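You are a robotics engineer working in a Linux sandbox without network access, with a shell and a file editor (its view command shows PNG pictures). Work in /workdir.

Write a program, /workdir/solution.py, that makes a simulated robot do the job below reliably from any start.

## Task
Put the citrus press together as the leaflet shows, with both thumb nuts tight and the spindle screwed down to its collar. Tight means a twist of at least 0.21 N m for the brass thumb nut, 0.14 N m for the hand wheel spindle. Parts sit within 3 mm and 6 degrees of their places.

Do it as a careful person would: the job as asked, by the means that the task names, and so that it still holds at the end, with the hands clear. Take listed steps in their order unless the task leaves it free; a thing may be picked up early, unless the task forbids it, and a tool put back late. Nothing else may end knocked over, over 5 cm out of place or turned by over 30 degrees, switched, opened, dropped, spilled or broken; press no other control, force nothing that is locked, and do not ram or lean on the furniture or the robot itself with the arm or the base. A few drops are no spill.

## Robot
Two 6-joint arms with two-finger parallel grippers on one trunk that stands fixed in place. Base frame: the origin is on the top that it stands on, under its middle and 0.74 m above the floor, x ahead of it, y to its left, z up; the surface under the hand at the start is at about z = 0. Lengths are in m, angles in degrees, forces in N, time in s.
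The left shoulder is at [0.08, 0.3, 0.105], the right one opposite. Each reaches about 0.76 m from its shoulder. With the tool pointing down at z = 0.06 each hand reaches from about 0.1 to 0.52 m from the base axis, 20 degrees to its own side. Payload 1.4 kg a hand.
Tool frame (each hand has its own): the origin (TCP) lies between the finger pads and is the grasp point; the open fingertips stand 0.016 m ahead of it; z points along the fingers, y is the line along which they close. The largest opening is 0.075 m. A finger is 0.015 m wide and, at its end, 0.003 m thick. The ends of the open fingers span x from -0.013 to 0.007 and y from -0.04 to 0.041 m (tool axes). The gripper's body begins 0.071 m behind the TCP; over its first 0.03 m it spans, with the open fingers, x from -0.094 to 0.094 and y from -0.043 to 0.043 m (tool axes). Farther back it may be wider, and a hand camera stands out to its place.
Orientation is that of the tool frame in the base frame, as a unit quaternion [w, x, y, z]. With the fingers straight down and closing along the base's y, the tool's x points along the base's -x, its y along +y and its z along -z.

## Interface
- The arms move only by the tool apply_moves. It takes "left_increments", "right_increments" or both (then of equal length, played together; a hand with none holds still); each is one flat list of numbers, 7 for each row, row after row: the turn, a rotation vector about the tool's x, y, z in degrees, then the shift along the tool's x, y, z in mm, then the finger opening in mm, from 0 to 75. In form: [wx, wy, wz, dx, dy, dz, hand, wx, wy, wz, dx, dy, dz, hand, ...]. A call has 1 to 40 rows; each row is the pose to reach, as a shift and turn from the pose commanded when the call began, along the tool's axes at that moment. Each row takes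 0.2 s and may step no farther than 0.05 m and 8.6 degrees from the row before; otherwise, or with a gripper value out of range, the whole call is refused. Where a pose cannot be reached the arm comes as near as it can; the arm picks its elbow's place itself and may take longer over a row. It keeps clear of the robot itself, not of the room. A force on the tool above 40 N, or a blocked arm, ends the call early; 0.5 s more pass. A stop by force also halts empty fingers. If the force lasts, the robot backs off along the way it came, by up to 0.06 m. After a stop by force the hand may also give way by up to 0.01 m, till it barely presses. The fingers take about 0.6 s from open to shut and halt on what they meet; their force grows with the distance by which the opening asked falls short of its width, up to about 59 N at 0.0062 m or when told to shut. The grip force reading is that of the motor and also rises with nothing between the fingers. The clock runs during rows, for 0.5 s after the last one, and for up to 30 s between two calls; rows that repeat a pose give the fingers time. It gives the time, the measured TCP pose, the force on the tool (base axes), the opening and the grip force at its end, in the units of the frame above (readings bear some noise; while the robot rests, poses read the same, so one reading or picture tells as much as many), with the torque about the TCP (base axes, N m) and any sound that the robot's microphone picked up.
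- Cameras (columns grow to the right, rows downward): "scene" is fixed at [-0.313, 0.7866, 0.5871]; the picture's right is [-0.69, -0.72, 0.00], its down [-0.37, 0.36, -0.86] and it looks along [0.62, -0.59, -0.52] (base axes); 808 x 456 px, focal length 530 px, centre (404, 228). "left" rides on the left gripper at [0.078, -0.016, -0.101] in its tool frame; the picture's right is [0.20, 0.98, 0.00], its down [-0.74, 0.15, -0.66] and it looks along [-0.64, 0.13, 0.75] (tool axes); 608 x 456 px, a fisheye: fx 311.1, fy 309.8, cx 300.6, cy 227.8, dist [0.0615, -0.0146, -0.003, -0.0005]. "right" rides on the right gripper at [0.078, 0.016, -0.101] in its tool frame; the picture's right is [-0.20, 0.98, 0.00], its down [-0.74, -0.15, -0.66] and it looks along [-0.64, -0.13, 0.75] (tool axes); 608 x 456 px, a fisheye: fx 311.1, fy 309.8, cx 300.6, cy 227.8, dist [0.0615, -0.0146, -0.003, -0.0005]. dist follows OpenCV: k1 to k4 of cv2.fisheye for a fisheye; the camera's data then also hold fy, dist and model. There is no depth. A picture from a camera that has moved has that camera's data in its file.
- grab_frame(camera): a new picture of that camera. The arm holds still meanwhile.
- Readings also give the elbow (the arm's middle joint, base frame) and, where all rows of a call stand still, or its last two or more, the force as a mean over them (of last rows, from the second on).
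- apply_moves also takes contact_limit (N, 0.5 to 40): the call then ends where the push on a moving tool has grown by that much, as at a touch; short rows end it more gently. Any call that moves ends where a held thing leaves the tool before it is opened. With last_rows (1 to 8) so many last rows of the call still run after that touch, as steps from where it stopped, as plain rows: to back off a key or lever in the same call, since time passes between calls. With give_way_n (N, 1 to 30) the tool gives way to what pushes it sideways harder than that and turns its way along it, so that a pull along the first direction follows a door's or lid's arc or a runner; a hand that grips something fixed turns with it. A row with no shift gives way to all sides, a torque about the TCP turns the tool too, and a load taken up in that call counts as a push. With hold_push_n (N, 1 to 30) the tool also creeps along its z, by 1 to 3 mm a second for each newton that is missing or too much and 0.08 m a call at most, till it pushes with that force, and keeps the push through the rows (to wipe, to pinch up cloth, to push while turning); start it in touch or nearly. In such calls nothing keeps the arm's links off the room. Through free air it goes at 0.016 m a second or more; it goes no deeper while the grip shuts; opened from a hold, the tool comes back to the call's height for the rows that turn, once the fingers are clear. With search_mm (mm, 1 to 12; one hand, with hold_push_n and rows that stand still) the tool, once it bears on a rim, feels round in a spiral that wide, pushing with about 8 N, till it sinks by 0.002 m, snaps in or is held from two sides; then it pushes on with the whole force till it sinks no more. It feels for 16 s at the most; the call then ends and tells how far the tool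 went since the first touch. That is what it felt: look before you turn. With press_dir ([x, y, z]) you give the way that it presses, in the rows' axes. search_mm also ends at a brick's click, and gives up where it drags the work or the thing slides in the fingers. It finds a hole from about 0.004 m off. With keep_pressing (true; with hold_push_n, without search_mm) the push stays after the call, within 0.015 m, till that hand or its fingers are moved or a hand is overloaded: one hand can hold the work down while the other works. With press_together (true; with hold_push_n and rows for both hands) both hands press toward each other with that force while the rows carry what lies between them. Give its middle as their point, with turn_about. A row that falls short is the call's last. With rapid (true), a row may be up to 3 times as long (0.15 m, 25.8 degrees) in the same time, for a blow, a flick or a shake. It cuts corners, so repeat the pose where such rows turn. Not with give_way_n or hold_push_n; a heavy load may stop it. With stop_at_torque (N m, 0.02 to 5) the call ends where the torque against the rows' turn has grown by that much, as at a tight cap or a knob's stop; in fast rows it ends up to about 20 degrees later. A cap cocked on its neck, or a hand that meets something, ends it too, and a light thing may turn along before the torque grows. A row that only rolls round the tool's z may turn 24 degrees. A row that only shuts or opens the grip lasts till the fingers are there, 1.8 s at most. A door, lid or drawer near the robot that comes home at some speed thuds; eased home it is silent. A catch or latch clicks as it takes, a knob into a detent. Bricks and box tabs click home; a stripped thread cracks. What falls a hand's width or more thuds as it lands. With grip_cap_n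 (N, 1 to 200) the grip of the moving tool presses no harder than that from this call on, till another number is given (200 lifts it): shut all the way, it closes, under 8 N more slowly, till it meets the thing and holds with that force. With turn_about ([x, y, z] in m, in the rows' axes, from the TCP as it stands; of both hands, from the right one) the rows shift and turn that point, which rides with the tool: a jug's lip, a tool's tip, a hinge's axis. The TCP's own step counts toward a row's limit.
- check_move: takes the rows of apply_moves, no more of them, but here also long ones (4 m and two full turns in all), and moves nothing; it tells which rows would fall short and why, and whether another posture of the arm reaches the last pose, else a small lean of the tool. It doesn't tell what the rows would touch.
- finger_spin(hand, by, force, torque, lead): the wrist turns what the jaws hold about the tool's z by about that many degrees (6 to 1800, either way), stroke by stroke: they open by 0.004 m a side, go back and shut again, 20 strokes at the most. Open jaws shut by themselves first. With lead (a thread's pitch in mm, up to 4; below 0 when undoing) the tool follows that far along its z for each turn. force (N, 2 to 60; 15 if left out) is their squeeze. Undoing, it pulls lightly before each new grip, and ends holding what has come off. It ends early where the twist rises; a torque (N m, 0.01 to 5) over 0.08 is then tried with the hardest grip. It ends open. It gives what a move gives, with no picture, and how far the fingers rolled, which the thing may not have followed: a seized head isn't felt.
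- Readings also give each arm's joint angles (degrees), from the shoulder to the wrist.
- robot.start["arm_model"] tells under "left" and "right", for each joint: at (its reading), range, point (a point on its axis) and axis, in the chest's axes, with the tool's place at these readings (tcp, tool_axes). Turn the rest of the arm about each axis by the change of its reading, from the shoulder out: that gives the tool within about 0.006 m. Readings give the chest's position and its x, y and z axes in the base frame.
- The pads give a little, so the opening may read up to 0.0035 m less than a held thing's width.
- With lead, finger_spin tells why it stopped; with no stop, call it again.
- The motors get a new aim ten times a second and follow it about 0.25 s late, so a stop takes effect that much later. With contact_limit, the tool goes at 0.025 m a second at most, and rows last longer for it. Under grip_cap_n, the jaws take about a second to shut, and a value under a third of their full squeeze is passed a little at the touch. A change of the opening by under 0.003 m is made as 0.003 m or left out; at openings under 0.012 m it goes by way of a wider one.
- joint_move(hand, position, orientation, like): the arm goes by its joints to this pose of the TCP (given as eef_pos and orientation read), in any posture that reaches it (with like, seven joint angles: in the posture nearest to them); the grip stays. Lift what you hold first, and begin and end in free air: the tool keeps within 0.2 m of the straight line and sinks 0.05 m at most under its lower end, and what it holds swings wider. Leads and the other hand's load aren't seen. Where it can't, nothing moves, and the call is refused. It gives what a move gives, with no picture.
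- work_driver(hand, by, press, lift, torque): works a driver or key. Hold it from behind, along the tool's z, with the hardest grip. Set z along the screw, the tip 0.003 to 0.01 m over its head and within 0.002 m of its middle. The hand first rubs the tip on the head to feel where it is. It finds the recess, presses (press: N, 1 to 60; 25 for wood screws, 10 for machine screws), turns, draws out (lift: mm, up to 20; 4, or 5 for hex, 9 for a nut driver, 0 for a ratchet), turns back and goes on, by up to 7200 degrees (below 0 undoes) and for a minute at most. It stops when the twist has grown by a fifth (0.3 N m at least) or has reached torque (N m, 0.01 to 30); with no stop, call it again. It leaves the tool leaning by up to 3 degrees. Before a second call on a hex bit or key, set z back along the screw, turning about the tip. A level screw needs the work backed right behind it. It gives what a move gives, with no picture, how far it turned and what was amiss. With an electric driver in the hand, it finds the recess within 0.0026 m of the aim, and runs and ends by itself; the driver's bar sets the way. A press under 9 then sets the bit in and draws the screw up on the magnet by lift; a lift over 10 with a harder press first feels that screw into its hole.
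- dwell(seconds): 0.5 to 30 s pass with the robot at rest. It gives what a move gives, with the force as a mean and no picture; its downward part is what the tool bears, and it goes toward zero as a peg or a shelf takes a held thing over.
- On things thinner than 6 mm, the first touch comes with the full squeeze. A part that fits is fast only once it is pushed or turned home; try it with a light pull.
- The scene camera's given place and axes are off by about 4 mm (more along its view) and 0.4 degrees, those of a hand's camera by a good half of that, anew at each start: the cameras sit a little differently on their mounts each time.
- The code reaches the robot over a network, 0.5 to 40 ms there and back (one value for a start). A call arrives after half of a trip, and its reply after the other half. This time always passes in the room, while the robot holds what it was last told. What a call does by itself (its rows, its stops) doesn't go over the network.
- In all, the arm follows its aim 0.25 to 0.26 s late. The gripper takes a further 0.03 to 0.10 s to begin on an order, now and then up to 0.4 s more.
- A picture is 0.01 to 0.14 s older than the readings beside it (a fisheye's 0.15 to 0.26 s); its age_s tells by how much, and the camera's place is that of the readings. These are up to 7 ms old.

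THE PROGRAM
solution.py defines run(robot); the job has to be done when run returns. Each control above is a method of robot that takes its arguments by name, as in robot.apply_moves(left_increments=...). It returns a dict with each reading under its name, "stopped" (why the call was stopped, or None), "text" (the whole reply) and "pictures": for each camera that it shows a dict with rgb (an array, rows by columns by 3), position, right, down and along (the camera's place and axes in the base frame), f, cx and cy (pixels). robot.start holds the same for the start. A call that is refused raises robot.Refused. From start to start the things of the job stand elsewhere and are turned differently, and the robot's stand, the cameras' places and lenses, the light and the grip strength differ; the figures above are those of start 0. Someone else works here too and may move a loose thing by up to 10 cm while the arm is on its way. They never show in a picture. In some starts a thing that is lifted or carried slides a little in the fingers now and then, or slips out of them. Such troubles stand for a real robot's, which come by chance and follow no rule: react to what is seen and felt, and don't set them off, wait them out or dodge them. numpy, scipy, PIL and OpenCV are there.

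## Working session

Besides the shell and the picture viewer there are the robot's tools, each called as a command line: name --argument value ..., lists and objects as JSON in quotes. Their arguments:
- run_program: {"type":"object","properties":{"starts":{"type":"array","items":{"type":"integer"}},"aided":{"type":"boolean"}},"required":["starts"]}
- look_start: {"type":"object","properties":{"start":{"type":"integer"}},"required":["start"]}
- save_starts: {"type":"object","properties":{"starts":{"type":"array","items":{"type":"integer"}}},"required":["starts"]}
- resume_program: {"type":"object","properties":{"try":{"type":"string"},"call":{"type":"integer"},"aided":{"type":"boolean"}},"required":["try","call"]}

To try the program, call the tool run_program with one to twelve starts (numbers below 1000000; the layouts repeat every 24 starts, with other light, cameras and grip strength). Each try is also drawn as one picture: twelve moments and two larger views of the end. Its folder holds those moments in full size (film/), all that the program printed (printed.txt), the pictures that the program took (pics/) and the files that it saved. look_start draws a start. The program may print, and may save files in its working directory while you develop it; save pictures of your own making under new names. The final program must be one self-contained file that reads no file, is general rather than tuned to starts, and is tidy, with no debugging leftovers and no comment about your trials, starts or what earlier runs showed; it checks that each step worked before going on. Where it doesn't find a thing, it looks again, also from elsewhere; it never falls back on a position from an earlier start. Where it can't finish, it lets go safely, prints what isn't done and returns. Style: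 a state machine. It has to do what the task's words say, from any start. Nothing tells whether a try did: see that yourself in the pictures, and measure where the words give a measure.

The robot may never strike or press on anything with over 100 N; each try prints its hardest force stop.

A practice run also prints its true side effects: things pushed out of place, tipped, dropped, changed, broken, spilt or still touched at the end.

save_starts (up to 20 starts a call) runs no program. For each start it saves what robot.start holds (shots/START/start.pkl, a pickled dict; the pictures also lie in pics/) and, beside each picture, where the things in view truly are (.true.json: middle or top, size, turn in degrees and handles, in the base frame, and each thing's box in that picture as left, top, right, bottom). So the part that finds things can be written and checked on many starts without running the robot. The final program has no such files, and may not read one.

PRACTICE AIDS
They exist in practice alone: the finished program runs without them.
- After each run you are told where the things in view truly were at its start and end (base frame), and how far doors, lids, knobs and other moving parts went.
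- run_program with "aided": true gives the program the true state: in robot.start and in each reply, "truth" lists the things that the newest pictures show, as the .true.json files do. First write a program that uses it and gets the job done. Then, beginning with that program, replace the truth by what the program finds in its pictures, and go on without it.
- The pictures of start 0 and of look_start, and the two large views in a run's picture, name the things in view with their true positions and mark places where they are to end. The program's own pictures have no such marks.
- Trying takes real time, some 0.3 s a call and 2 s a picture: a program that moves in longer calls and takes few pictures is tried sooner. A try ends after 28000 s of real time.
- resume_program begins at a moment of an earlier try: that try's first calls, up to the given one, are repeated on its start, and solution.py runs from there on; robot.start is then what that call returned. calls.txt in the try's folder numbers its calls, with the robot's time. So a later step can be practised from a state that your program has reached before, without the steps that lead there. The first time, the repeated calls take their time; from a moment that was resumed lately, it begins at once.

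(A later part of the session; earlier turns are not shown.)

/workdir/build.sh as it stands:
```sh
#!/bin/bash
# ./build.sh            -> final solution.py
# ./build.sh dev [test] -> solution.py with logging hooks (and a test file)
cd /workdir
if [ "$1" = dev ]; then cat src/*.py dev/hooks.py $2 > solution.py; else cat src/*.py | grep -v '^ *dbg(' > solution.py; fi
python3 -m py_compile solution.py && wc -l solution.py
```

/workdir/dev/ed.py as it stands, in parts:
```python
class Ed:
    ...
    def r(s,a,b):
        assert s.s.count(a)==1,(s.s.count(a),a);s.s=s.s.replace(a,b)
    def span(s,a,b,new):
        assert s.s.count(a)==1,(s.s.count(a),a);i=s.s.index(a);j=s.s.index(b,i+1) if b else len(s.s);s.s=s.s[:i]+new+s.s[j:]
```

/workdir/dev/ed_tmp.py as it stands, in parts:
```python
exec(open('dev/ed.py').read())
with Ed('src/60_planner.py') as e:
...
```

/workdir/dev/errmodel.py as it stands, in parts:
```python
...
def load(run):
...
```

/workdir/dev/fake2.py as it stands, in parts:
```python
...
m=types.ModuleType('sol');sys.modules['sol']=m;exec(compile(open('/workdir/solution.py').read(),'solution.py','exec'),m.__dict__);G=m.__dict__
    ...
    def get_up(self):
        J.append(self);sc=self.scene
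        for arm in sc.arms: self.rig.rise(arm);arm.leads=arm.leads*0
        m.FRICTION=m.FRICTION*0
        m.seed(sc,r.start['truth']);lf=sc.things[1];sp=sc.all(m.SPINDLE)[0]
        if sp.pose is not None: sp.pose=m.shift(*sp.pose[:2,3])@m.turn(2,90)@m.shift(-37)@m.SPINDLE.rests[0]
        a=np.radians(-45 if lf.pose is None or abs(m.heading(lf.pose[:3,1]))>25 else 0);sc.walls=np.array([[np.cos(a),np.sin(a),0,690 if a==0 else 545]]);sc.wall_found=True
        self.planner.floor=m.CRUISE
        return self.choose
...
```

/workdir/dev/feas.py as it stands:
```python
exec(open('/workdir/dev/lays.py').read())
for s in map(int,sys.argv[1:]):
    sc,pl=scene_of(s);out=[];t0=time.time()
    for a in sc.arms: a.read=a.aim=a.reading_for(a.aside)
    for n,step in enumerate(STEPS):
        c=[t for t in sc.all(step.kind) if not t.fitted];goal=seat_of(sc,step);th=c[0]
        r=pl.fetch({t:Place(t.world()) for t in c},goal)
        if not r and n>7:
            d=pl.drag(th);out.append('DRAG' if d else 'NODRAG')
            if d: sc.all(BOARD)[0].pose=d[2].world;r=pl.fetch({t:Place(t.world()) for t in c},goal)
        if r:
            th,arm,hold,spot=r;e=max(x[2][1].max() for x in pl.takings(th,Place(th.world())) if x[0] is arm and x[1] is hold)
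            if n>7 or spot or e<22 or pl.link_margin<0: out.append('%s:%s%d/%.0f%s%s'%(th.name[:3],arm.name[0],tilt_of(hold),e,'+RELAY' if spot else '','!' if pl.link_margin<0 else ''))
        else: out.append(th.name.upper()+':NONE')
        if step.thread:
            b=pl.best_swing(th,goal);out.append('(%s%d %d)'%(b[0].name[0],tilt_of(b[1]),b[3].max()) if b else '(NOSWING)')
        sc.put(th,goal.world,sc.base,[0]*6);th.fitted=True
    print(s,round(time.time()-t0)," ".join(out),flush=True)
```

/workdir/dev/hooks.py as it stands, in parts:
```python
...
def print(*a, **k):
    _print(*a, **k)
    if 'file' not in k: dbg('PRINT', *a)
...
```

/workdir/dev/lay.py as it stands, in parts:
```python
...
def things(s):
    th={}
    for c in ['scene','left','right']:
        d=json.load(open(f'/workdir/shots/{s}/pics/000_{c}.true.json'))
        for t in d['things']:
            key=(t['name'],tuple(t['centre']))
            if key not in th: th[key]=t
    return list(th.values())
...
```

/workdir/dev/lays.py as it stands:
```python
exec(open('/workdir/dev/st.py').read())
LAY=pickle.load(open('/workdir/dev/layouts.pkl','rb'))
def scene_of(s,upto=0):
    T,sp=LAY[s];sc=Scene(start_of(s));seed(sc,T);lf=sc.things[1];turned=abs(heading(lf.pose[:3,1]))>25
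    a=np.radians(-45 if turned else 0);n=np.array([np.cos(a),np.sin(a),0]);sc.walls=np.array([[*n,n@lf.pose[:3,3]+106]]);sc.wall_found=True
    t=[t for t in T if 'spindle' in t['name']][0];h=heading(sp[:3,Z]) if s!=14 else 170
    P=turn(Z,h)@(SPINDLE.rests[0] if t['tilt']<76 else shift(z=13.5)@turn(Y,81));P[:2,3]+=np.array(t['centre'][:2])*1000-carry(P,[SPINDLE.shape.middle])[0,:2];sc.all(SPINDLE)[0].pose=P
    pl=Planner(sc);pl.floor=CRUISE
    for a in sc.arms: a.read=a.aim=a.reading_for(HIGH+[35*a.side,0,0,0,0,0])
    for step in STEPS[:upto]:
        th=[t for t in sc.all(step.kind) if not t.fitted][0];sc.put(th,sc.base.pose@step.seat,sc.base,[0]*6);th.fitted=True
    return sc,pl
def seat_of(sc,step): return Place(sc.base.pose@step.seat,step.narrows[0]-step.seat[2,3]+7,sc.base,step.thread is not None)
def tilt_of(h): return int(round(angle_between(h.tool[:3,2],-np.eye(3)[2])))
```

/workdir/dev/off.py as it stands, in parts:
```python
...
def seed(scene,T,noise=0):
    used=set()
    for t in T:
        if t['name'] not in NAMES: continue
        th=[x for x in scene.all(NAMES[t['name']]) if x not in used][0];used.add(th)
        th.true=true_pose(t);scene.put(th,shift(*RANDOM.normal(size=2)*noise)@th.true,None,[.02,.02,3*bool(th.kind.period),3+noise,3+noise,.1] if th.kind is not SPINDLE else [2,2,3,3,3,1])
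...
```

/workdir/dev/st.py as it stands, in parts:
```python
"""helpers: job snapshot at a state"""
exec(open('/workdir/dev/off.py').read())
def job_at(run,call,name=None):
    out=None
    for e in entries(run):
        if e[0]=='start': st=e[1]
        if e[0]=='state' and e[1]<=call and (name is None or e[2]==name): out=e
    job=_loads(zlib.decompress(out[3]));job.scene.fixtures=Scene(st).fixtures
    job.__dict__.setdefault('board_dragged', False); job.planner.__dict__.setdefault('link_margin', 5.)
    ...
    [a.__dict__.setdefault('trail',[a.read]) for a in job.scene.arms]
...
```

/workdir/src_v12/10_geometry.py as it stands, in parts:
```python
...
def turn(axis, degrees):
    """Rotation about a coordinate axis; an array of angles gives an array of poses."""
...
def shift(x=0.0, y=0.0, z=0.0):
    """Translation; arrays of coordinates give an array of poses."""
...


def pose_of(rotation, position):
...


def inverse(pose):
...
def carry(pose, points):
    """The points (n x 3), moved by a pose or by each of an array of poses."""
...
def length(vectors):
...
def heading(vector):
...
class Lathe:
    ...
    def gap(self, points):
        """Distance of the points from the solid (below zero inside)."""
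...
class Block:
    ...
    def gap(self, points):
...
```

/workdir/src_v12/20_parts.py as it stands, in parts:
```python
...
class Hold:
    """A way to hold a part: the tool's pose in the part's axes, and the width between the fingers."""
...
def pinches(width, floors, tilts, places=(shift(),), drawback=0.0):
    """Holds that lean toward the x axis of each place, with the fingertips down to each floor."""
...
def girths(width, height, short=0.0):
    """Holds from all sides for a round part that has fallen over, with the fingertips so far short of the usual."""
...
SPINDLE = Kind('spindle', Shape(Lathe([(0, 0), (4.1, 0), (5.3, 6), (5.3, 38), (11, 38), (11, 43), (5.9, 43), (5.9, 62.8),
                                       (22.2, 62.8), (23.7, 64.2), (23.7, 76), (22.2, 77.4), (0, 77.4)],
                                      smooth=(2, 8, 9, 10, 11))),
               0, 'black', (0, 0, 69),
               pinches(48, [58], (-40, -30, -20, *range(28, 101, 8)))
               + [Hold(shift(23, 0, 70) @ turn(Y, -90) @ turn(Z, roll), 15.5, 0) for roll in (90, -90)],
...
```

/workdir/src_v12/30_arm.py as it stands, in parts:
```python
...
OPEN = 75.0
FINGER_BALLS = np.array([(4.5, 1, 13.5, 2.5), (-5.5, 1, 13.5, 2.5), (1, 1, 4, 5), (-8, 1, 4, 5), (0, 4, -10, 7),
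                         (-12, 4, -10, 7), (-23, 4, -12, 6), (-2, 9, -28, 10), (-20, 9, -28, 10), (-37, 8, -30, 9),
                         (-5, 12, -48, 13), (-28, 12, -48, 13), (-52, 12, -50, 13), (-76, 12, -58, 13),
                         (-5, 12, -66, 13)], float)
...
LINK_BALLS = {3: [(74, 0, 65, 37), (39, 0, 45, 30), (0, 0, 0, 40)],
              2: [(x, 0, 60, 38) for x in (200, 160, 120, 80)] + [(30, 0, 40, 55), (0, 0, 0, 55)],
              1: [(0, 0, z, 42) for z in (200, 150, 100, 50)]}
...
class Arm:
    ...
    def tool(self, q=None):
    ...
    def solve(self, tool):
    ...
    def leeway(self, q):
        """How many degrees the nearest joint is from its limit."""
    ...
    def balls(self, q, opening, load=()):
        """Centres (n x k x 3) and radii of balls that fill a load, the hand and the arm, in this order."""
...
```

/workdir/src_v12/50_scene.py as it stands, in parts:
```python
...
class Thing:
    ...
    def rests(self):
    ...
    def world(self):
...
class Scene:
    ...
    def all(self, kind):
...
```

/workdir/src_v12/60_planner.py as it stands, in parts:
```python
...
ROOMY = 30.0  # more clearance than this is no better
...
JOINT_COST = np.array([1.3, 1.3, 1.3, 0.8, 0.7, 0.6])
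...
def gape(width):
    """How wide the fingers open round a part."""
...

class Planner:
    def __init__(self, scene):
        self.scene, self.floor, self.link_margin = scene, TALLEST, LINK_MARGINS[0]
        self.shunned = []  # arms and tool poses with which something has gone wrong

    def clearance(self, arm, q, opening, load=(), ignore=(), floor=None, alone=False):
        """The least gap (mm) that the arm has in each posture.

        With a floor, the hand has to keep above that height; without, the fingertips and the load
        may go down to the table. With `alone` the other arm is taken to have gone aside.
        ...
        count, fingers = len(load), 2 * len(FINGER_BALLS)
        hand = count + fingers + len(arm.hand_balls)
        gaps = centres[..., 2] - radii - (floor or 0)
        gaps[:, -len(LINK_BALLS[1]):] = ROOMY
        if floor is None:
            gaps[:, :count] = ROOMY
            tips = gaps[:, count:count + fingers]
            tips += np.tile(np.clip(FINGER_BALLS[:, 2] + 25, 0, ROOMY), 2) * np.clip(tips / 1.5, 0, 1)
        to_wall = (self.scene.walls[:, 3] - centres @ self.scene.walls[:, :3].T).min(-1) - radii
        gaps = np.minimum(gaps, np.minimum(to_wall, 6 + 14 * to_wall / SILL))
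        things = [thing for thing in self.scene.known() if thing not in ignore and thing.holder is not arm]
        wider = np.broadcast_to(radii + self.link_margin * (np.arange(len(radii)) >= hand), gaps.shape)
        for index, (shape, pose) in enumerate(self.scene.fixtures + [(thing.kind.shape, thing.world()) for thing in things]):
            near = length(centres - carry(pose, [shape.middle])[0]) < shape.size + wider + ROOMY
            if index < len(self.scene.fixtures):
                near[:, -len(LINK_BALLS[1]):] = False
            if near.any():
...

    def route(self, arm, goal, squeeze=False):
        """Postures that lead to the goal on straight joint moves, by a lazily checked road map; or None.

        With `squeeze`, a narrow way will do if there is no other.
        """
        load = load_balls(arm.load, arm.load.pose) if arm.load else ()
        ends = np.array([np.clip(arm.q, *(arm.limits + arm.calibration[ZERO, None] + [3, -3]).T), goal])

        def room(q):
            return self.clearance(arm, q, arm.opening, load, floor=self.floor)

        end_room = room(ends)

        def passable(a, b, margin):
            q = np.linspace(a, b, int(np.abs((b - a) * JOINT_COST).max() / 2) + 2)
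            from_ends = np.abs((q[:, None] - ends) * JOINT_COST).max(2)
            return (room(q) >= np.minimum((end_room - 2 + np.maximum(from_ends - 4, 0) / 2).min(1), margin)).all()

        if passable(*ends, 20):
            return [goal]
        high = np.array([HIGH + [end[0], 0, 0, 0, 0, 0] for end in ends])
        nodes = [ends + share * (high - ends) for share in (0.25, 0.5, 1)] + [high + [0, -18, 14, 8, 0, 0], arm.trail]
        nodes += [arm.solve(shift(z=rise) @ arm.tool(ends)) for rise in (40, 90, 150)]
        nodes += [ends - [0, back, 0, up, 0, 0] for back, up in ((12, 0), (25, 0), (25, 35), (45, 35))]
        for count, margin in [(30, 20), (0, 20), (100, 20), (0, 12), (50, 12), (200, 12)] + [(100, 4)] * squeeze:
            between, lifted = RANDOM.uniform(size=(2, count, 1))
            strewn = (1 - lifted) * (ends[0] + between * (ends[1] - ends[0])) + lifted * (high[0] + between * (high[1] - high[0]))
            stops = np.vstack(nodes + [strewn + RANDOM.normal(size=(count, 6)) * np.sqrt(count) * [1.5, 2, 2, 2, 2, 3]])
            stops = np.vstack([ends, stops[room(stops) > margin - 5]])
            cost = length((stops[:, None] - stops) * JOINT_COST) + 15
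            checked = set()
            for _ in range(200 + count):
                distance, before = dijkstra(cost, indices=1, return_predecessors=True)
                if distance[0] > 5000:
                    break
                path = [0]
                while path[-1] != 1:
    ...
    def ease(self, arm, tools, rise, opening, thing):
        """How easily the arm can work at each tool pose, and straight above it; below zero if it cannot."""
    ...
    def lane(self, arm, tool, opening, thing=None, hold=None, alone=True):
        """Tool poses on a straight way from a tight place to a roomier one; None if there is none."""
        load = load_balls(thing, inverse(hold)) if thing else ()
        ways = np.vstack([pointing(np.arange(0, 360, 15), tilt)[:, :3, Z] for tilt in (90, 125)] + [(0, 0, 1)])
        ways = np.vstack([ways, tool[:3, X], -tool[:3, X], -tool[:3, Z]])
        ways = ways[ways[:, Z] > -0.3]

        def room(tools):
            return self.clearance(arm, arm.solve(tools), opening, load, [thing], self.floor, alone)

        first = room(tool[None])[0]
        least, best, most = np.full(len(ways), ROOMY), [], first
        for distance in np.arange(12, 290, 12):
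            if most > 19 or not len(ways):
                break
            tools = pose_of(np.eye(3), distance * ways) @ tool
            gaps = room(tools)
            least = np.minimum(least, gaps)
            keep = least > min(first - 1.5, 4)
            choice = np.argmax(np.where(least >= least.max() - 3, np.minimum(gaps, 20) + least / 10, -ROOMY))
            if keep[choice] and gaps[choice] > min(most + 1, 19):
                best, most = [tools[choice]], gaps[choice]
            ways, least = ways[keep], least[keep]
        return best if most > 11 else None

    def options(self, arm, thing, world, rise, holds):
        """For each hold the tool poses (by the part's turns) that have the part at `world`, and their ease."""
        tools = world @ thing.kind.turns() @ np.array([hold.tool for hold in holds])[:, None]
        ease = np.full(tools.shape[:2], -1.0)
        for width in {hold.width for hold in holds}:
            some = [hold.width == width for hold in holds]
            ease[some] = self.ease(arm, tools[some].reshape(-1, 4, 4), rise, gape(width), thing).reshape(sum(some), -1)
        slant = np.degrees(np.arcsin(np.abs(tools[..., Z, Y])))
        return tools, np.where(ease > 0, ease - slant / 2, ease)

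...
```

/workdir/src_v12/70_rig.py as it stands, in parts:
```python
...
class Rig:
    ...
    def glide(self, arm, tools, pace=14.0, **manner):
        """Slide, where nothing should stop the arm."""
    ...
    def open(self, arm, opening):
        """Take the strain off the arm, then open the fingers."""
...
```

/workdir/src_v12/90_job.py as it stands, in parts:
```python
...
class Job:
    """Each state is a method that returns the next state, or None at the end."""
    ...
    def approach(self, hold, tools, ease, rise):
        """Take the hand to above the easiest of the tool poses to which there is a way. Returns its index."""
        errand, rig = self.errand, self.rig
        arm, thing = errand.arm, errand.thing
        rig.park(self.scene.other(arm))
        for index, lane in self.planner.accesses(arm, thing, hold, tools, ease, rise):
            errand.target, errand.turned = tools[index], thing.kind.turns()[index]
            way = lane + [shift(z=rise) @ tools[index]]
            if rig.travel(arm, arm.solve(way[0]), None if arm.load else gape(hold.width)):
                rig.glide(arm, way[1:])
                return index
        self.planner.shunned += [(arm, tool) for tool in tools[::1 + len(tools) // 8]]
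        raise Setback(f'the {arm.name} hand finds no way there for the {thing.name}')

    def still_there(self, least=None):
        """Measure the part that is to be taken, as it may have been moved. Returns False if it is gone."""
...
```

```bash
cd /workdir; for r in runs/019* runs/021* runs/022* runs/023*; do grep -h "  miss " $r/dbg.txt | awk -v r=$r '{print $4, r, $1}'; done | sort -rn | head -40; grep -h "  miss " runs/02[123]*/dbg.txt | wc -l; grep -n "floor" src/*.py dev/feas.py dev/lays.py dev/mcmove.py dev/mctumble.py
```

```text
56.02 runs/023_start72 [91
47.92 runs/023_start72 [97
40.75 runs/023_start72 [103
21.07 runs/023_start72 [154
19.77 runs/023_start72 [160
18.41 runs/023_start72 [148
13.49 runs/023_start72 [244
12.81 runs/019_start46 [428
12.49 runs/019_start46 [422
11.86 runs/023_start72 [119
7.73 runs/023_start72 [238
7.6 runs/019_start45 [289
7.59 runs/023_start72 [282
7.57 runs/019_start46 [417
7.3 runs/019_start59 [335
6.82 runs/019_start47 [276
6.77 runs/023_start72 [125
6.73 runs/019_start46 [283
6.69 runs/023_start72 [131
6.59 runs/023_start72 [348
6.22 runs/023_start72 [232
5.84 runs/019_start59 [307
5.84 runs/019_start40 [284
5.68 runs/023_start77 [322
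5.62 runs/022_start57 [483
5.37 runs/022_start69 [315
5.36 runs/019_start39 [301
5.34 runs/023_start68 [323
5.14 runs/019_start37 [270
5.13 runs/021_start53 [689
5.07 runs/019_start59 [267
5.05 runs/019_start47 [198
4.99 runs/023_start64 [282
4.77 runs/023_start77 [414
4.77 runs/019_start39 [549
4.76 runs/019_start44 [558
4.71 runs/023_start72 [315
4.61 runs/019_start36 [189
4.6 runs/019_start44 [223
4.56 runs/019_start37 [113
511
src/20_parts.py:21:def pinches(width, floors, tilts, places=(shift(),), drawback=0.0):
src/20_parts.py:22:    """Holds that lean toward the x axis of each place, with the fingertips down to each floor."""
src/20_parts.py:24:    return [Hold(place @ shift(4.5 * sin, 0, floor + 7 * cos + 8 * abs(sin)) @ pointing(0, tilt) @ shift(1, 0, -9),
src/20_parts.py:26:            for place in places for floor in floors for tilt, sin, cos in zip(tilts, sines, cosines)]
src/60_planner.py:53:        self.scene, self.floor, self.link_margin = scene, TALLEST, LINK_MARGINS[0]
src/60_planner.py:56:    def clearance(self, arm, q, opening, load=(), ignore=(), floor=None, alone=False):
src/60_planner.py:59:        With a floor, the hand has to keep above that height; without, the fingertips and the load
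src/60_planner.py:66:        gaps = centres[..., 2] - radii - (floor or 0)
src/60_planner.py:68:        if floor is None:
src/60_planner.py:100:            return self.clearance(arm, q, arm.opening, load, floor=self.floor)
src/60_planner.py:157:            chosen = chosen[self.clearance(arm, q[chosen], arm.opening, floor=self.floor) > 18][:40]
src/60_planner.py:178:        q = q[(arm.leeway(q) > 4) & (arm.tool(q)[:, Z, 3] > self.floor + 30)][:2500]
src/60_planner.py:179:        q = q[self.clearance(arm, q, arm.opening, floor=self.floor) > 20][:250]
src/60_planner.py:226:            return self.clearance(arm, arm.solve(tools), opening, load, [thing], self.floor, alone)
src/90_job.py:70:                self.planner.floor, lookout.near = SLEEVE_TOPS, None
src/90_job.py:89:        self.planner.floor = SLEEVE_TOPS
src/90_job.py:142:        self.errand, self.planner.floor = None, CRUISE
dev/lays.py:8:    pl=Planner(sc);pl.floor=CRUISE
```

```bash
cd /workdir; cat > /tmp/e1.py <<'EOF'
exec(open('dev/ed.py').read())
with Ed('src/60_planner.py') as e:
    e.span("    def clearance(self", "        to_wall =", '''    def clearance(self, arm, q, opening, load=(), ignore=(), alone=False):
        """The least gap (mm) that the arm has in each posture; the fingertips and the load may go down to the table.

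        With `alone` the other arm is taken to have gone aside.
        """
        reachable, q = np.atleast_1d(arm.leeway(q)) > 0, np.nan_to_num(q)
        centres, radii = arm.balls(q, opening, load)
        count, fingers = len(load), 2 * len(FINGER_BALLS)
        hand = count + fingers + len(arm.hand_balls)
        gaps = centres[..., Z] - radii
        gaps[:, :count] = gaps[:, -len(LINK_BALLS[1]):] = ROOMY
        tips = gaps[:, count:count + fingers]
        tips += np.tile(np.clip(FINGER_BALLS[:, 2] + 25, 0, ROOMY), 2) * np.clip(tips / 1.5, 0, 1)
''')
    e.r('''    def route(self, arm''', '''    def room(self, arm, q, opening, load=(), ignore=(), alone=False):
        """The two gaps that count on the way, for each posture (2 x n): its clearance, and its height above the floor."""
        centres, radii = arm.balls(np.nan_to_num(q), opening, load)
        heights = (centres[..., Z] - radii)[:, :-len(LINK_BALLS[1])].min(1) - self.floor
        return np.array([self.clearance(arm, q, opening, load, ignore, alone), np.minimum(heights, ROOMY)])

    def route(self, arm''')
    e.span('''
        def room(q):
            return self.clearance(arm, q, arm.opening, load, floor=self.floor)''', "        if passable(*ends, 20)", '''        end_room = self.room(arm, ends, arm.opening, load)[:, None]

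        def passable(a, b, margin):
            q = np.linspace(a, b, int(np.abs((b - a) * JOINT_COST).max() / 2) + 2)
            from_ends = np.abs((q[:, None] - ends) * JOINT_COST).max(2)
            needed = np.minimum((end_room - 2 + np.maximum(from_ends - 4, 0) / 2).min(2), margin)
            return (self.room(arm, q, arm.opening, load) >= needed).all()

''')
    e.r("stops[room(stops) > margin - 5]", "stops[self.room(arm, stops, arm.opening, load).min(0) > margin - 5]")
    e.r("self.clearance(arm, q[chosen], arm.opening, floor=self.floor) > 18", "self.room(arm, q[chosen], arm.opening).min(0) > 18")
    e.r("self.clearance(arm, q, arm.opening, floor=self.floor) > 20", "self.room(arm, q, arm.opening).min(0) > 20")
    e.span('''
        def room(tools):
            return self.clearance(arm, arm.solve(tools), opening, load, [thing], self.floor, alone)''', "        return best if most > 11", '''        first = self.room(arm, arm.solve(tool), opening, load, [thing], alone)
        least, best, most = np.full(len(ways), ROOMY), [], first.min()
        for distance in np.arange(12, 290, 12):
            if most > 19 or not len(ways):
                break
            tools = pose_of(np.eye(3), distance * ways) @ tool
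            room = self.room(arm, arm.solve(tools), opening, load, [thing], alone)
            keep, gaps = (room > np.minimum(first - 1.5, 4)).all(0), room.min(0)
            least = np.where(keep, np.minimum(least, room[0]), -ROOMY)
            choice = np.argmax(np.where(least >= least.max() - 3, np.minimum(gaps, 20) + least / 10, -np.inf))
            if keep[choice] and gaps[choice] > min(most + 1, 19):
                best, most = [tools[choice]], gaps[choice]
            ways, least = ways[keep], least[keep]
''')
    e.r('''class Planner:
''', '''def overhangs(shape, world, tools, opening):
    """Whether a part is in the way of open fingers that come straight down to each of some tool poses."""
    tips = [(x, y * opening / 2, z) for x in (-6, 6) for y in (-1, 1) for z in (0, 15)]
    points = carry(inverse(world) @ shift(z=np.arange(0, 60, 1.5)) @ tools[:, None], tips)
    return (shape.gap(points.reshape(-1, 3)) < 0).reshape(len(tools), -1).any(1)


class Planner:
''')
    e.r('''        slant = np.degrees(''', '''            if thing.kind.tumbles and world[Z, Z] < 0.99 and (open_to := (ease > 0) & np.c_[some]).any():
                ease[open_to] = np.where(overhangs(thing.kind.shape, world, tools[open_to], gape(width)), -1, ease[open_to])
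        slant = np.degrees(''')
with Ed('src/90_job.py') as e:
    e.r('''                rig.glide(arm, way[1:])
                return index
''', '''                rig.glide(arm, way[1:])
                if length((arm.tool() - way[-1])[:3, 3]) < 25:
                    return index
                rig.glide(arm, way[:-1])  # something holds the hand back
                break
''')
EOF
python3 /tmp/e1.py; cat dev/mctumble.py; (python3 dev/feas.py 0 1 2 3 4 5 6 7 8 9 10 11 > /tmp/f1.txt 2>&1 &  python3 dev/feas.py 12 13 14 15 16 17 18 19 20 21 22 23 > /tmp/f2.txt 2>&1; wait); cat /tmp/f1.txt /tmp/f2.txt
```

```text
"""mctumble.py N names: is there a plan for a part that has fallen over?"""
exec(open('/workdir/dev/lays.py').read())
N=int(sys.argv[1]);rng=np.random.default_rng(1)
for name in sys.argv[2:]:
    name,*which=name.split(':');n=[i for i,s in enumerate(STEPS) if s.kind.name==name][0];kind=STEPS[n].kind
    for k,rest in enumerate(kind.tumbles):
        if which and str(k) not in which: continue
        out=[];t0=time.time()
        for s in rng.permutation(24)[:N]:
            sc,pl=scene_of(s,n);th=[t for t in sc.all(kind) if not t.fitted][0];th.astray=True
            for a in sc.arms: a.read=a.aim=a.reading_for(a.aside)
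            for _ in range(200):
                d,a=rng.uniform(20,100),rng.uniform(0,2*np.pi);p=shift(th.pose[0,3]+d*np.cos(a),th.pose[1,3]+d*np.sin(a))@turn(Z,rng.uniform(0,360))@rest
                if pl.room_for(th,carry(p[None],load_balls(th,shift())[:,:3]))[0]>2: break
            th.pose=p;r=pl.fetch({th:Place(p)},seat_of(sc,STEPS[n]))
            if r: out.append('%s%d%s'%(r[1].name[0],tilt_of(r[2]),'>%d'%angle_between(r[3].world[:3,Z],np.eye(3)[Z]) if r[3] else ''))
            else: out.append('NONE(L%d,%d,%d,tk%d)'%(s,*p[:2,3],len(pl.takings(th,Place(p)))))
        print(name,'%.0f'%angle_between(rest[:3,Z],np.eye(3)[Z]),'%.0fs'%(time.time()-t0),*out,flush=True)
0 6 cra:l0/31+RELAY yok:l38/31 nut:r44/30 (r60 120) nut:l44/29 (l48 112) spi:l90/19+RELAY (l60 112)
1 4 dom:r20/31+RELAY yok:l38/31 nut:l44/30 (l44 75) nut:l48/26 (l48 112) spi:l76/30 (l68 112)
2 5 yok:l38/30 nut:r44/30 (r52 112) nut:l44/30 (l44 97) spi:l76/27 (l60 112)
3 3 yok:l38/31 nut:r44/30 (l60 120) nut:r44/30 (r48 112) spi:r76/23 (l68 112)
4 6 yok:l44/19! nut:l38/31 (l52 112) nut:r26/30+RELAY (l44 82) spi:r40/26+RELAY (l60 112)
5 28 con:r40/22 yok:l48/23 nut:l20/22+RELAY (r68 90) nut:l44/29 (l68 127) spi:r84/31 (l76 112)
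6 3 yok:l48/26 nut:l44/30 (l44 105) nut:l44/29 (l44 105) spi:r84/31 (r84 112)
7 3 yok:l32/29 nut:r44/30 (r60 120) nut:l44/29 (l60 112) spi:l90/21+RELAY (r76 120)
8 3 dom:r10/31+RELAY yok:l38/31 nut:l44/29 (l44 105) nut:l44/29 (l60 120) spi:r84/17 (l68 112)
9 4 yok:l44/30 nut:l44/29 (r60 120) nut:r44/29+RELAY (l60 112) spi:r90/21+RELAY (r76 120)
10 2 yok:r32/30 nut:r44/30 (l68 127) nut:r44/30 (r44 105) spi:r68/29 (r68 112)
11 5 yok:l38/31 nut:l44/29 (r68 120) nut:l44/23 (r68 82) DRAG spi:r30/30+RELAY (r76 112)
12 4 yok:l32/30 nut:l44/29 (l44 97) nut:l44/29 (l60 105) spi:l84/24 (l68 112)
13 4 yok:l38/31 nut:l44/29 (r60 120) nut:l44/25 (l52 97) spi:r84/30 (r68 112)
14 6 yok:l10/31+RELAY nut:l44/30 (l44 105) nut:l44/30 (l48 105) spi:r40/24+RELAY (l68 97)
15 5 yok:l44/30 nut:l44/30 (l68 127) nut:l44/30 (r68 120) spi:r90/21+RELAY (l68 120)
16 4 yok:l38/30 nut:l44/29 (l44 82) nut:r44/30 (l68 127) spi:r84/30 (l76 120)
17 6 yok:l44/23+RELAY! nut:l44/30 (l68 127) nut:l48/25 (l68 82) spi:r90/21+RELAY (l68 112)
18 4 yok:l38/31 nut:r48/25 (r68 120) nut:l48/17 (l44 105) spi:r100/28+RELAY (r76 120)
19 4 yok:r44/29 nut:r44/30 (l68 127) nut:r44/30 (l68 90) spi:r60/30 (r68 120)
20 3 yok:l44/30 nut:l38/31 (l48 105) nut:l38/30 (l60 105) spi:l76/30 (l60 90)
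21 3 yok:l38/31 nut:l44/29 (l48 105) nut:r44/30 (r68 127) spi:l52/23 (r76 120)
22 6 yok:l38/31 nut:r48/25 (r68 120) nut:r0/31+RELAY (l38 97) spi:r76/31 (r76 112)
23 4 yok:l38/31 nut:l44/29 (l44 105) nut:l44/23 (r68 112) spi:l60/30 (r84 112)
```

```bash
cd /workdir; (timeout 500 python3 dev/mctumble.py 12 cup sieve cone nut > /tmp/f1.txt 2>&1 & timeout 500 python3 dev/mctumble.py 10 funnel dome sleeve > /tmp/f2.txt 2>&1; wait); cat /tmp/f1.txt /tmp/f2.txt
```

```text
cup 86 12s l80>86 l56 NONE(L7,176,294,tk0) l104>86 l56 l56 l66>86 l56 l44 l104>86 l92>86 NONE(L12,135,343,tk0)
cup 180 12s NONE(L14,156,354,tk0) l126>86 NONE(L20,265,573,tk2) r126>86 NONE(L6,200,265,tk3) l126>86 r126>86 l126>86 NONE(L1,147,320,tk0) r126>86 NONE(L11,147,476,tk1) NONE(L12,142,447,tk1)
sieve 90 7s l40>0 NONE(L7,110,448,tk0) l40 NONE(L1,126,169,tk0) l56 NONE(L18,396,208,tk0) NONE(L0,233,298,tk0) NONE(L14,514,280,tk0) l124>82 l56 l56 l40>0
sieve 180 14s l140>94 l134>94 l134>94 l134>94 l146>94 l146>94 l134>94 l134>94 r140>94 r142>94 r134>94 l146>94
cone 115 6s l90>42 r102>85 NONE(L17,566,-24,tk0) NONE(L13,-8,-95,tk0) NONE(L7,95,145,tk0) l126>85 r90>42 l90>42 NONE(L3,305,-226,tk0) NONE(L18,153,-220,tk0) NONE(L4,510,18,tk0) l114>85
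nut 90 9s l114>98 l80 r80 l92 r114>98 l80 NONE(L4,97,160,tk0) l102>98 r90>98 l116>98 r80 l68
nut 180 12s r134>98 l146>98 l134>98 r134>98 r140>98 r134>98 r140>98 r134>98 r146>98 l146>98 r134>98 l146>98
funnel 52 2s l30 r30 l20 l30 r40 l30 r40 l50 l50 l50
funnel 180 62s NONE(L20,186,88,tk10) NONE(L7,609,-64,tk2) NONE(L12,169,52,tk10) NONE(L6,161,-24,tk10) NONE(L9,186,185,tk9) NONE(L18,158,-46,tk10) NONE(L5,417,318,tk5) NONE(L23,220,72,tk10) NONE(L1,264,150,tk10) NONE(L10,162,-460,tk5)
dome 124 19s r92>85 l90>85 r126>85 l90>85 r116>85 r80>34 l80>34 l78>34 r80>34 r78>34
sleeve 90 4s r92 l116>90 l80 r92 l92 l116>90 l92 r66 r92 r92
sleeve 83 8s l102>90 NONE(L6,588,81,tk0) r66 l102>90 r92 r116 r104 l92>90 l92 r66>0
sleeve 58 4s r92 l92 l104>90 l68 r66 l66 r80 r92 r92 r92
```

```bash
cd /workdir; cat > /tmp/e1.py <<'EOF'
exec(open('dev/ed.py').read())
with Ed('src/60_planner.py') as e:
    e.span("            if thing.kind.tumbles and world[Z, Z] < 0.99 and (open_to", "        slant = np.degrees(", '''            if thing.kind.tumbles and world[Z, Z] < 0.99 and (usable := (ease > 0) & np.c_[some]).any():
                usable[usable] = overhangs(thing.kind.shape, world, tools[usable], min(width + 14, OPEN))
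                ease[usable] = -1 if np.allclose(world, thing.world()) else 3  # once let go, it may settle otherwise
''')
    e.r("(usable := (ease > 0) & np.c_[some]).any():\n                usable[usable] = overhangs(thing.kind.shape, world, tools[usable], min(width + 14, OPEN))\n                ease[usable]",
        "(barred := (ease > 0) & np.c_[some]).any():\n                barred[barred] = overhangs(thing.kind.shape, world, tools[barred], min(width + 14, OPEN))\n                ease[barred]")
EOF
python3 /tmp/e1.py; (timeout 500 python3 dev/mctumble.py 12 cup sieve:0 cone nut:0 > /tmp/f1.txt 2>&1 & timeout 500 python3 dev/mctumble.py 10 funnel dome sleeve > /tmp/f2.txt 2>&1; wait); cat /tmp/f1.txt /tmp/f2.txt
```

```text
cup 86 13s l80>86 l56 NONE(L7,176,294,tk0) l104>86 l56 l56 l66>86 l56 l44 l104>86 l92>86 NONE(L12,135,343,tk0)
cup 180 10s NONE(L14,156,354,tk0) l126>86 l126>86 r126>86 r126>86 l126>86 r126>86 l126>86 NONE(L1,147,320,tk0) r126>86 NONE(L11,147,476,tk1) NONE(L12,142,447,tk1)
sieve 90 8s l40>0 NONE(L7,110,448,tk0) l40 NONE(L1,126,169,tk0) l56 NONE(L18,396,208,tk0) NONE(L0,233,298,tk0) l56 l124>94 l56 l56 l40>0
cone 115 10s l114>85 NONE(L21,259,-390,tk0) r66>42 l78>42 r78>42 r90>42 r78>42 NONE(L0,504,123,tk0) r104>85 l78>42 NONE(L20,374,-144,tk0) r92>42
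nut 90 6s l80 r68 l114>98 l102>98 r104 r92 r80 r92 r68 r68 NONE(L4,42,160,tk0) r68
funnel 52 3s l30 r30 l20 l30 r40 l30 r40 l50 l50 l50
funnel 180 32s r124>88 r124>88 r140>88 r140>88 l124>88 r140>88 l124>88 r140>88 r124>88 r140>88
dome 124 17s r104>85 l102>85 r104>85 l78>34 r104>85 r80>34 r80>34 l78>34 r80>34 r78>34
sleeve 90 4s r92 l116>90 l80 r92 l92 l116>90 l92 r66 r92 r92
sleeve 83 9s l102>90 NONE(L6,588,81,tk0) r66 l102>90 r92 r116 r104 l92>90 l92 r66>0
sleeve 58 4s r92 l92 l104>90 l68 r66 l66 r80 r92 r92 r92
```

```bash
cd /workdir; cat > /tmp/e1.py <<'EOF'
exec(open('dev/ed.py').read())
with Ed('src/60_planner.py') as e:
    e.r("tools[barred], min(width + 14, OPEN))", "tools[barred], min(width + 20, OPEN))")
with Ed('src/20_parts.py') as e:
    e.r('''def lying(radius''', '''def endwise(width, radius, height, drawback=0.0):
    """Holds from the side that close along a round part's axis."""
    return [Hold(shift(radius, 0, height) @ turn(Y, -90) @ turn(Z, roll), width, drawback) for roll in (90, -90)]


def lying(radius''')
    e.r('''pinches(48, [58], (-40, -30, -20, *range(28, 101, 8)))
               + [Hold(shift(23, 0, 70) @ turn(Y, -90) @ turn(Z, roll), 15.5, 0) for roll in (90, -90)],''', '''pinches(48, [58], (-40, -30, -20, *range(28, 101, 8))) + endwise(15.5, 23, 70),''')
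    e.r("rescues=girths(55, 27) + pinches", "rescues=girths(55, 27) + endwise(50, 22, 25, 5) + pinches")
EOF
python3 /tmp/e1.py; (timeout 500 python3 dev/mctumble.py 24 cup:0 > /tmp/f1.txt 2>&1 & timeout 500 python3 dev/mctumble.py 16 cone > /tmp/f2.txt 2>&1; wait); cat /tmp/f1.txt /tmp/f2.txt
```

```text
cup 86 28s l80>86 l56 NONE(L7,176,294,tk0) l104>86 l56 l56 l66>86 l56 l44 l90>86 l92>86 NONE(L12,135,343,tk0) l114>86 r56 l80>86 l90>86 l90>86 r90>86 l56 l56 l44 l56 l56 l104>86
cone 115 14s l78>42 r92>42 NONE(L7,95,140,tk0) NONE(L17,600,-70,tk0) r104>85 NONE(L23,163,-246,tk1) l66>42 l80>42 l78>42 r126>85 r78>42 l90>42 r116>85 r116>85 r126>85 r102>85
```

```bash
cd /workdir; ./build.sh dev; mkdir -p /tmp/w /tmp/w2; cp solution.py /tmp/w; cp solution.py /tmp/w2; (cd /tmp/w; for s in 0 1 2 3 4 5 6 7 8 9 10 11; do rm -f log.pkl dbg.txt; echo "L$s $(timeout 100 python3 /workdir/dev/fake2.py $s 2>&1 | tail -4 | cut -c1-150 | tr '\n' '|')"; done > /tmp/f1.txt & cd /tmp/w2; for s in 12 13 14 15 16 17 18 19 20 21 22 23; do rm -f log.pkl dbg.txt; echo "L$s $(timeout 100 python3 /workdir/dev/fake2.py $s 2>&1 | tail -4 | cut -c1-150 | tr '\n' '|')"; done > /tmp/f2.txt; wait); cat /tmp/f1.txt /tmp/f2.txt
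```

```text
2669 solution.py
L0 The press is put together.|time 1540 cpu 13 left []|
L1 The press is put together.|time 1600 cpu 14 left []|
L2 The press is put together.|time 1542 cpu 14 left []|
L3   File "solution.py", line 1423, in sight_lines|    camera = view.camera()|             ^^^^^^^^^^^|AttributeError: 'NoneType' object has no attribute 'camera'|
L4 The press is put together.|time 1648 cpu 42 left []|
L5 The press is put together.|time 1635 cpu 76 left []|
L6   File "solution.py", line 1423, in sight_lines|    camera = view.camera()|             ^^^^^^^^^^^|AttributeError: 'NoneType' object has no attribute 'camera'|
L7 The press is put together.|time 1499 cpu 16 left []|
L8   File "solution.py", line 1423, in sight_lines|    camera = view.camera()|             ^^^^^^^^^^^|AttributeError: 'NoneType' object has no attribute 'camera'|
L9 The press is put together.|time 1554 cpu 53 left []|
L10 The press is put together.|time 1529 cpu 14 left []|
L11   File "solution.py", line 1423, in sight_lines|    camera = view.camera()|             ^^^^^^^^^^^|AttributeError: 'NoneType' object has no attribute 'camera'|
L12 The press is put together.|time 1552 cpu 14 left []|
L13 The press is put together.|time 1550 cpu 13 left []|
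L14   File "solution.py", line 1423, in sight_lines|    camera = view.camera()|             ^^^^^^^^^^^|AttributeError: 'NoneType' object has no attribute 'camera'|
L15   File "solution.py", line 1423, in sight_lines|    camera = view.camera()|             ^^^^^^^^^^^|AttributeError: 'NoneType' object has no attribute 'camera'|
L16 The press is put together.|time 1501 cpu 14 left []|
L17 The press is put together.|time 1606 cpu 36 left []|
L18 The press is put together.|time 1496 cpu 13 left []|
L19   File "solution.py", line 1423, in sight_lines|    camera = view.camera()|             ^^^^^^^^^^^|AttributeError: 'NoneType' object has no attribute 'camera'|
L20 The press is put together.|time 1630 cpu 15 left []|
L21 The press is put together.|time 1473 cpu 13 left []|
L22 The press is put together.|time 1536 cpu 16 left []|
L23   File "solution.py", line 1423, in sight_lines|    camera = view.camera()|             ^^^^^^^^^^^|AttributeError: 'NoneType' object has no attribute 'camera'|
```

```bash
cd /tmp/w; for s in 3 6 8 11 14 15 19 23; do rm -f log.pkl dbg.txt; timeout 100 python3 /workdir/dev/fake2.py $s > out.txt 2>&1; echo "L$s $(grep -v '^ \|Trace\|Attr' out.txt | cut -c1-100| tr '\n' '|') $(tail -3 dbg.txt | tr '\n' '|') $(python3 -c "
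import pickle,collections
t=pickle.load(open('/workdir/shots/$s/start.pkl','rb')).get('truth') or []
print(len(t))")"; done; cat /workdir/dev/lays.py
```

```text
L3 Looking again for the spindle.|time 857 cpu 11 left ['spindle']|  0
L6 time 44 cpu 2 left ['sieve', 'cradle']|  0
L8 time 39 cpu 2 left ['sieve', 'cradle']|  0
L11 time 143 cpu 5 left ['cone', 'dome']|  0
L14 time 639 cpu 11 left ['nut', 'spindle']|  0
L15 time 178 cpu 5 left ['dome', 'sleeve']|  0
L19 time 17 cpu 1 left ['cup', 'sieve']|  0
L23 time 118 cpu 3 left ['funnel', 'cone']|  0
exec(open('/workdir/dev/st.py').read())
LAY=pickle.load(open('/workdir/dev/layouts.pkl','rb'))
def scene_of(s,upto=0):
    T,sp=LAY[s];sc=Scene(start_of(s));seed(sc,T);lf=sc.things[1];turned=abs(heading(lf.pose[:3,1]))>25
    a=np.radians(-45 if turned else 0);n=np.array([np.cos(a),np.sin(a),0]);sc.walls=np.array([[*n,n@lf.pose[:3,3]+106]]);sc.wall_found=True
    t=[t for t in T if 'spindle' in t['name']][0];h=heading(sp[:3,Z]) if s!=14 else 170
    P=turn(Z,h)@(SPINDLE.rests[0] if t['tilt']<76 else shift(z=13.5)@turn(Y,81));P[:2,3]+=np.array(t['centre'][:2])*1000-carry(P,[SPINDLE.shape.middle])[0,:2];sc.all(SPINDLE)[0].pose=P
    pl=Planner(sc);pl.floor=CRUISE
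    for a in sc.arms: a.read=a.aim=a.reading_for(HIGH+[35*a.side,0,0,0,0,0])
    for step in STEPS[:upto]:
        th=[t for t in sc.all(step.kind) if not t.fitted][0];sc.put(th,sc.base.pose@step.seat,sc.base,[0]*6);th.fitted=True
    return sc,pl
def seat_of(sc,step): return Place(sc.base.pose@step.seat,step.narrows[0]-step.seat[2,3]+7,sc.base,step.thread is not None)
def tilt_of(h): return int(round(angle_between(h.tool[:3,2],-np.eye(3)[2])))tail: cannot open 'dbg.txt' for reading: No such file or directory
tail: cannot open 'dbg.txt' for reading: No such file or directory
tail: cannot open 'dbg.txt' for reading: No such file or directory
tail: cannot open 'dbg.txt' for reading: No such file or directory
tail: cannot open 'dbg.txt' for reading: No such file or directory
tail: cannot open 'dbg.txt' for reading: No such file or directory
tail: cannot open 'dbg.txt' for reading: No such file or directory
tail: cannot open 'dbg.txt' for reading: No such file or directory
```

```bash
cd /workdir; python3 - <<'EOF'
s=open('dev/fake2.py').read()
i=s.index("        m.seed(sc");j=s.index("        self.planner.floor")
s=s[:i]+"""        import pickle;T,sp=pickle.load(open('/workdir/dev/layouts.pkl','rb'))[int(s)%24];m.seed(sc,T);lf=sc.things[1];turned=abs(m.heading(lf.pose[:3,1]))>25
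        a=np.radians(-45 if turned else 0);n=np.array([np.cos(a),np.sin(a),0]);sc.walls=np.array([[*n,n@lf.pose[:3,3]+106]]);sc.wall_found=True
        t=[t for t in T if 'spindle' in t['name']][0];h=m.heading(sp[:3,2]) if int(s)!=14 else 170
        P=m.turn(2,h)@(m.SPINDLE.rests[0] if t['tilt']<76 else m.shift(z=13.5)@m.turn(1,81));P[:2,3]+=np.array(t['centre'][:2])*1000-m.carry(P,[m.SPINDLE.shape.middle])[0,:2];sc.all(m.SPINDLE)[0].pose=P
        def lose(self,things): print('LOSE',things[0].name);self.setbacks+=1;self.errand=None;return self.choose
        m.Job.lose=lose
"""+s[j:]
open('dev/fake2.py','w').write(s)
EOF
(cd /tmp/w; for s in 3 6 8 11; do echo "L$s $(timeout 200 python3 /workdir/dev/fake2.py $s 2>&1 | tail -6 | cut -c1-150 | tr '\n' '|')"; done > /tmp/f1.txt & cd /tmp/w2; for s in 14 15 19 23; do echo "L$s $(timeout 100 python3 /workdir/dev/fake2.py $s 2>&1 | tail -4 | cut -c1-150 | tr '\n' '|')"; done > /tmp/f2.txt; wait); cat /tmp/f1.txt /tmp/f2.txt
```

```text
L3 The press is put together.|time 1523 cpu 14 left []|
L6 The press is put together.|time 1545 cpu 13 left []|
L8 The press is put together.|time 1555 cpu 12 left []|
L11 LOSE spindle|LOSE spindle|The press is put together.|time 1582 cpu 18 left []|
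L14 The press is put together.|time 1655 cpu 18 left []|
L15 The press is put together.|time 1473 cpu 12 left []|
L19 The press is put together.|time 1516 cpu 13 left []|
L23 The press is put together.|time 1547 cpu 13 left []|
```

```bash
cd /workdir; python3 - <<'EOF'
s=open('dev/t_drop.py').read()
i=s.index('DROPS =');j=s.index('CAP[0]')
s=s[:i]+"""DROPS = {8: ['cup'], 0: ['cup', 'dome'], 19: ['cup', 'sieve'], 3: ['cup', 'cone'], 12: ['cup', 'spindle'], 2: ['cup', 'nut']}
"""+s[j:].replace('2150','2000')
open('dev/t_drop.py','w').write(s)
EOF
rm -rf src_v13; cp -r src src_v13; ./build.sh dev dev/t_drop.py
```

```text
2689 solution.py
```

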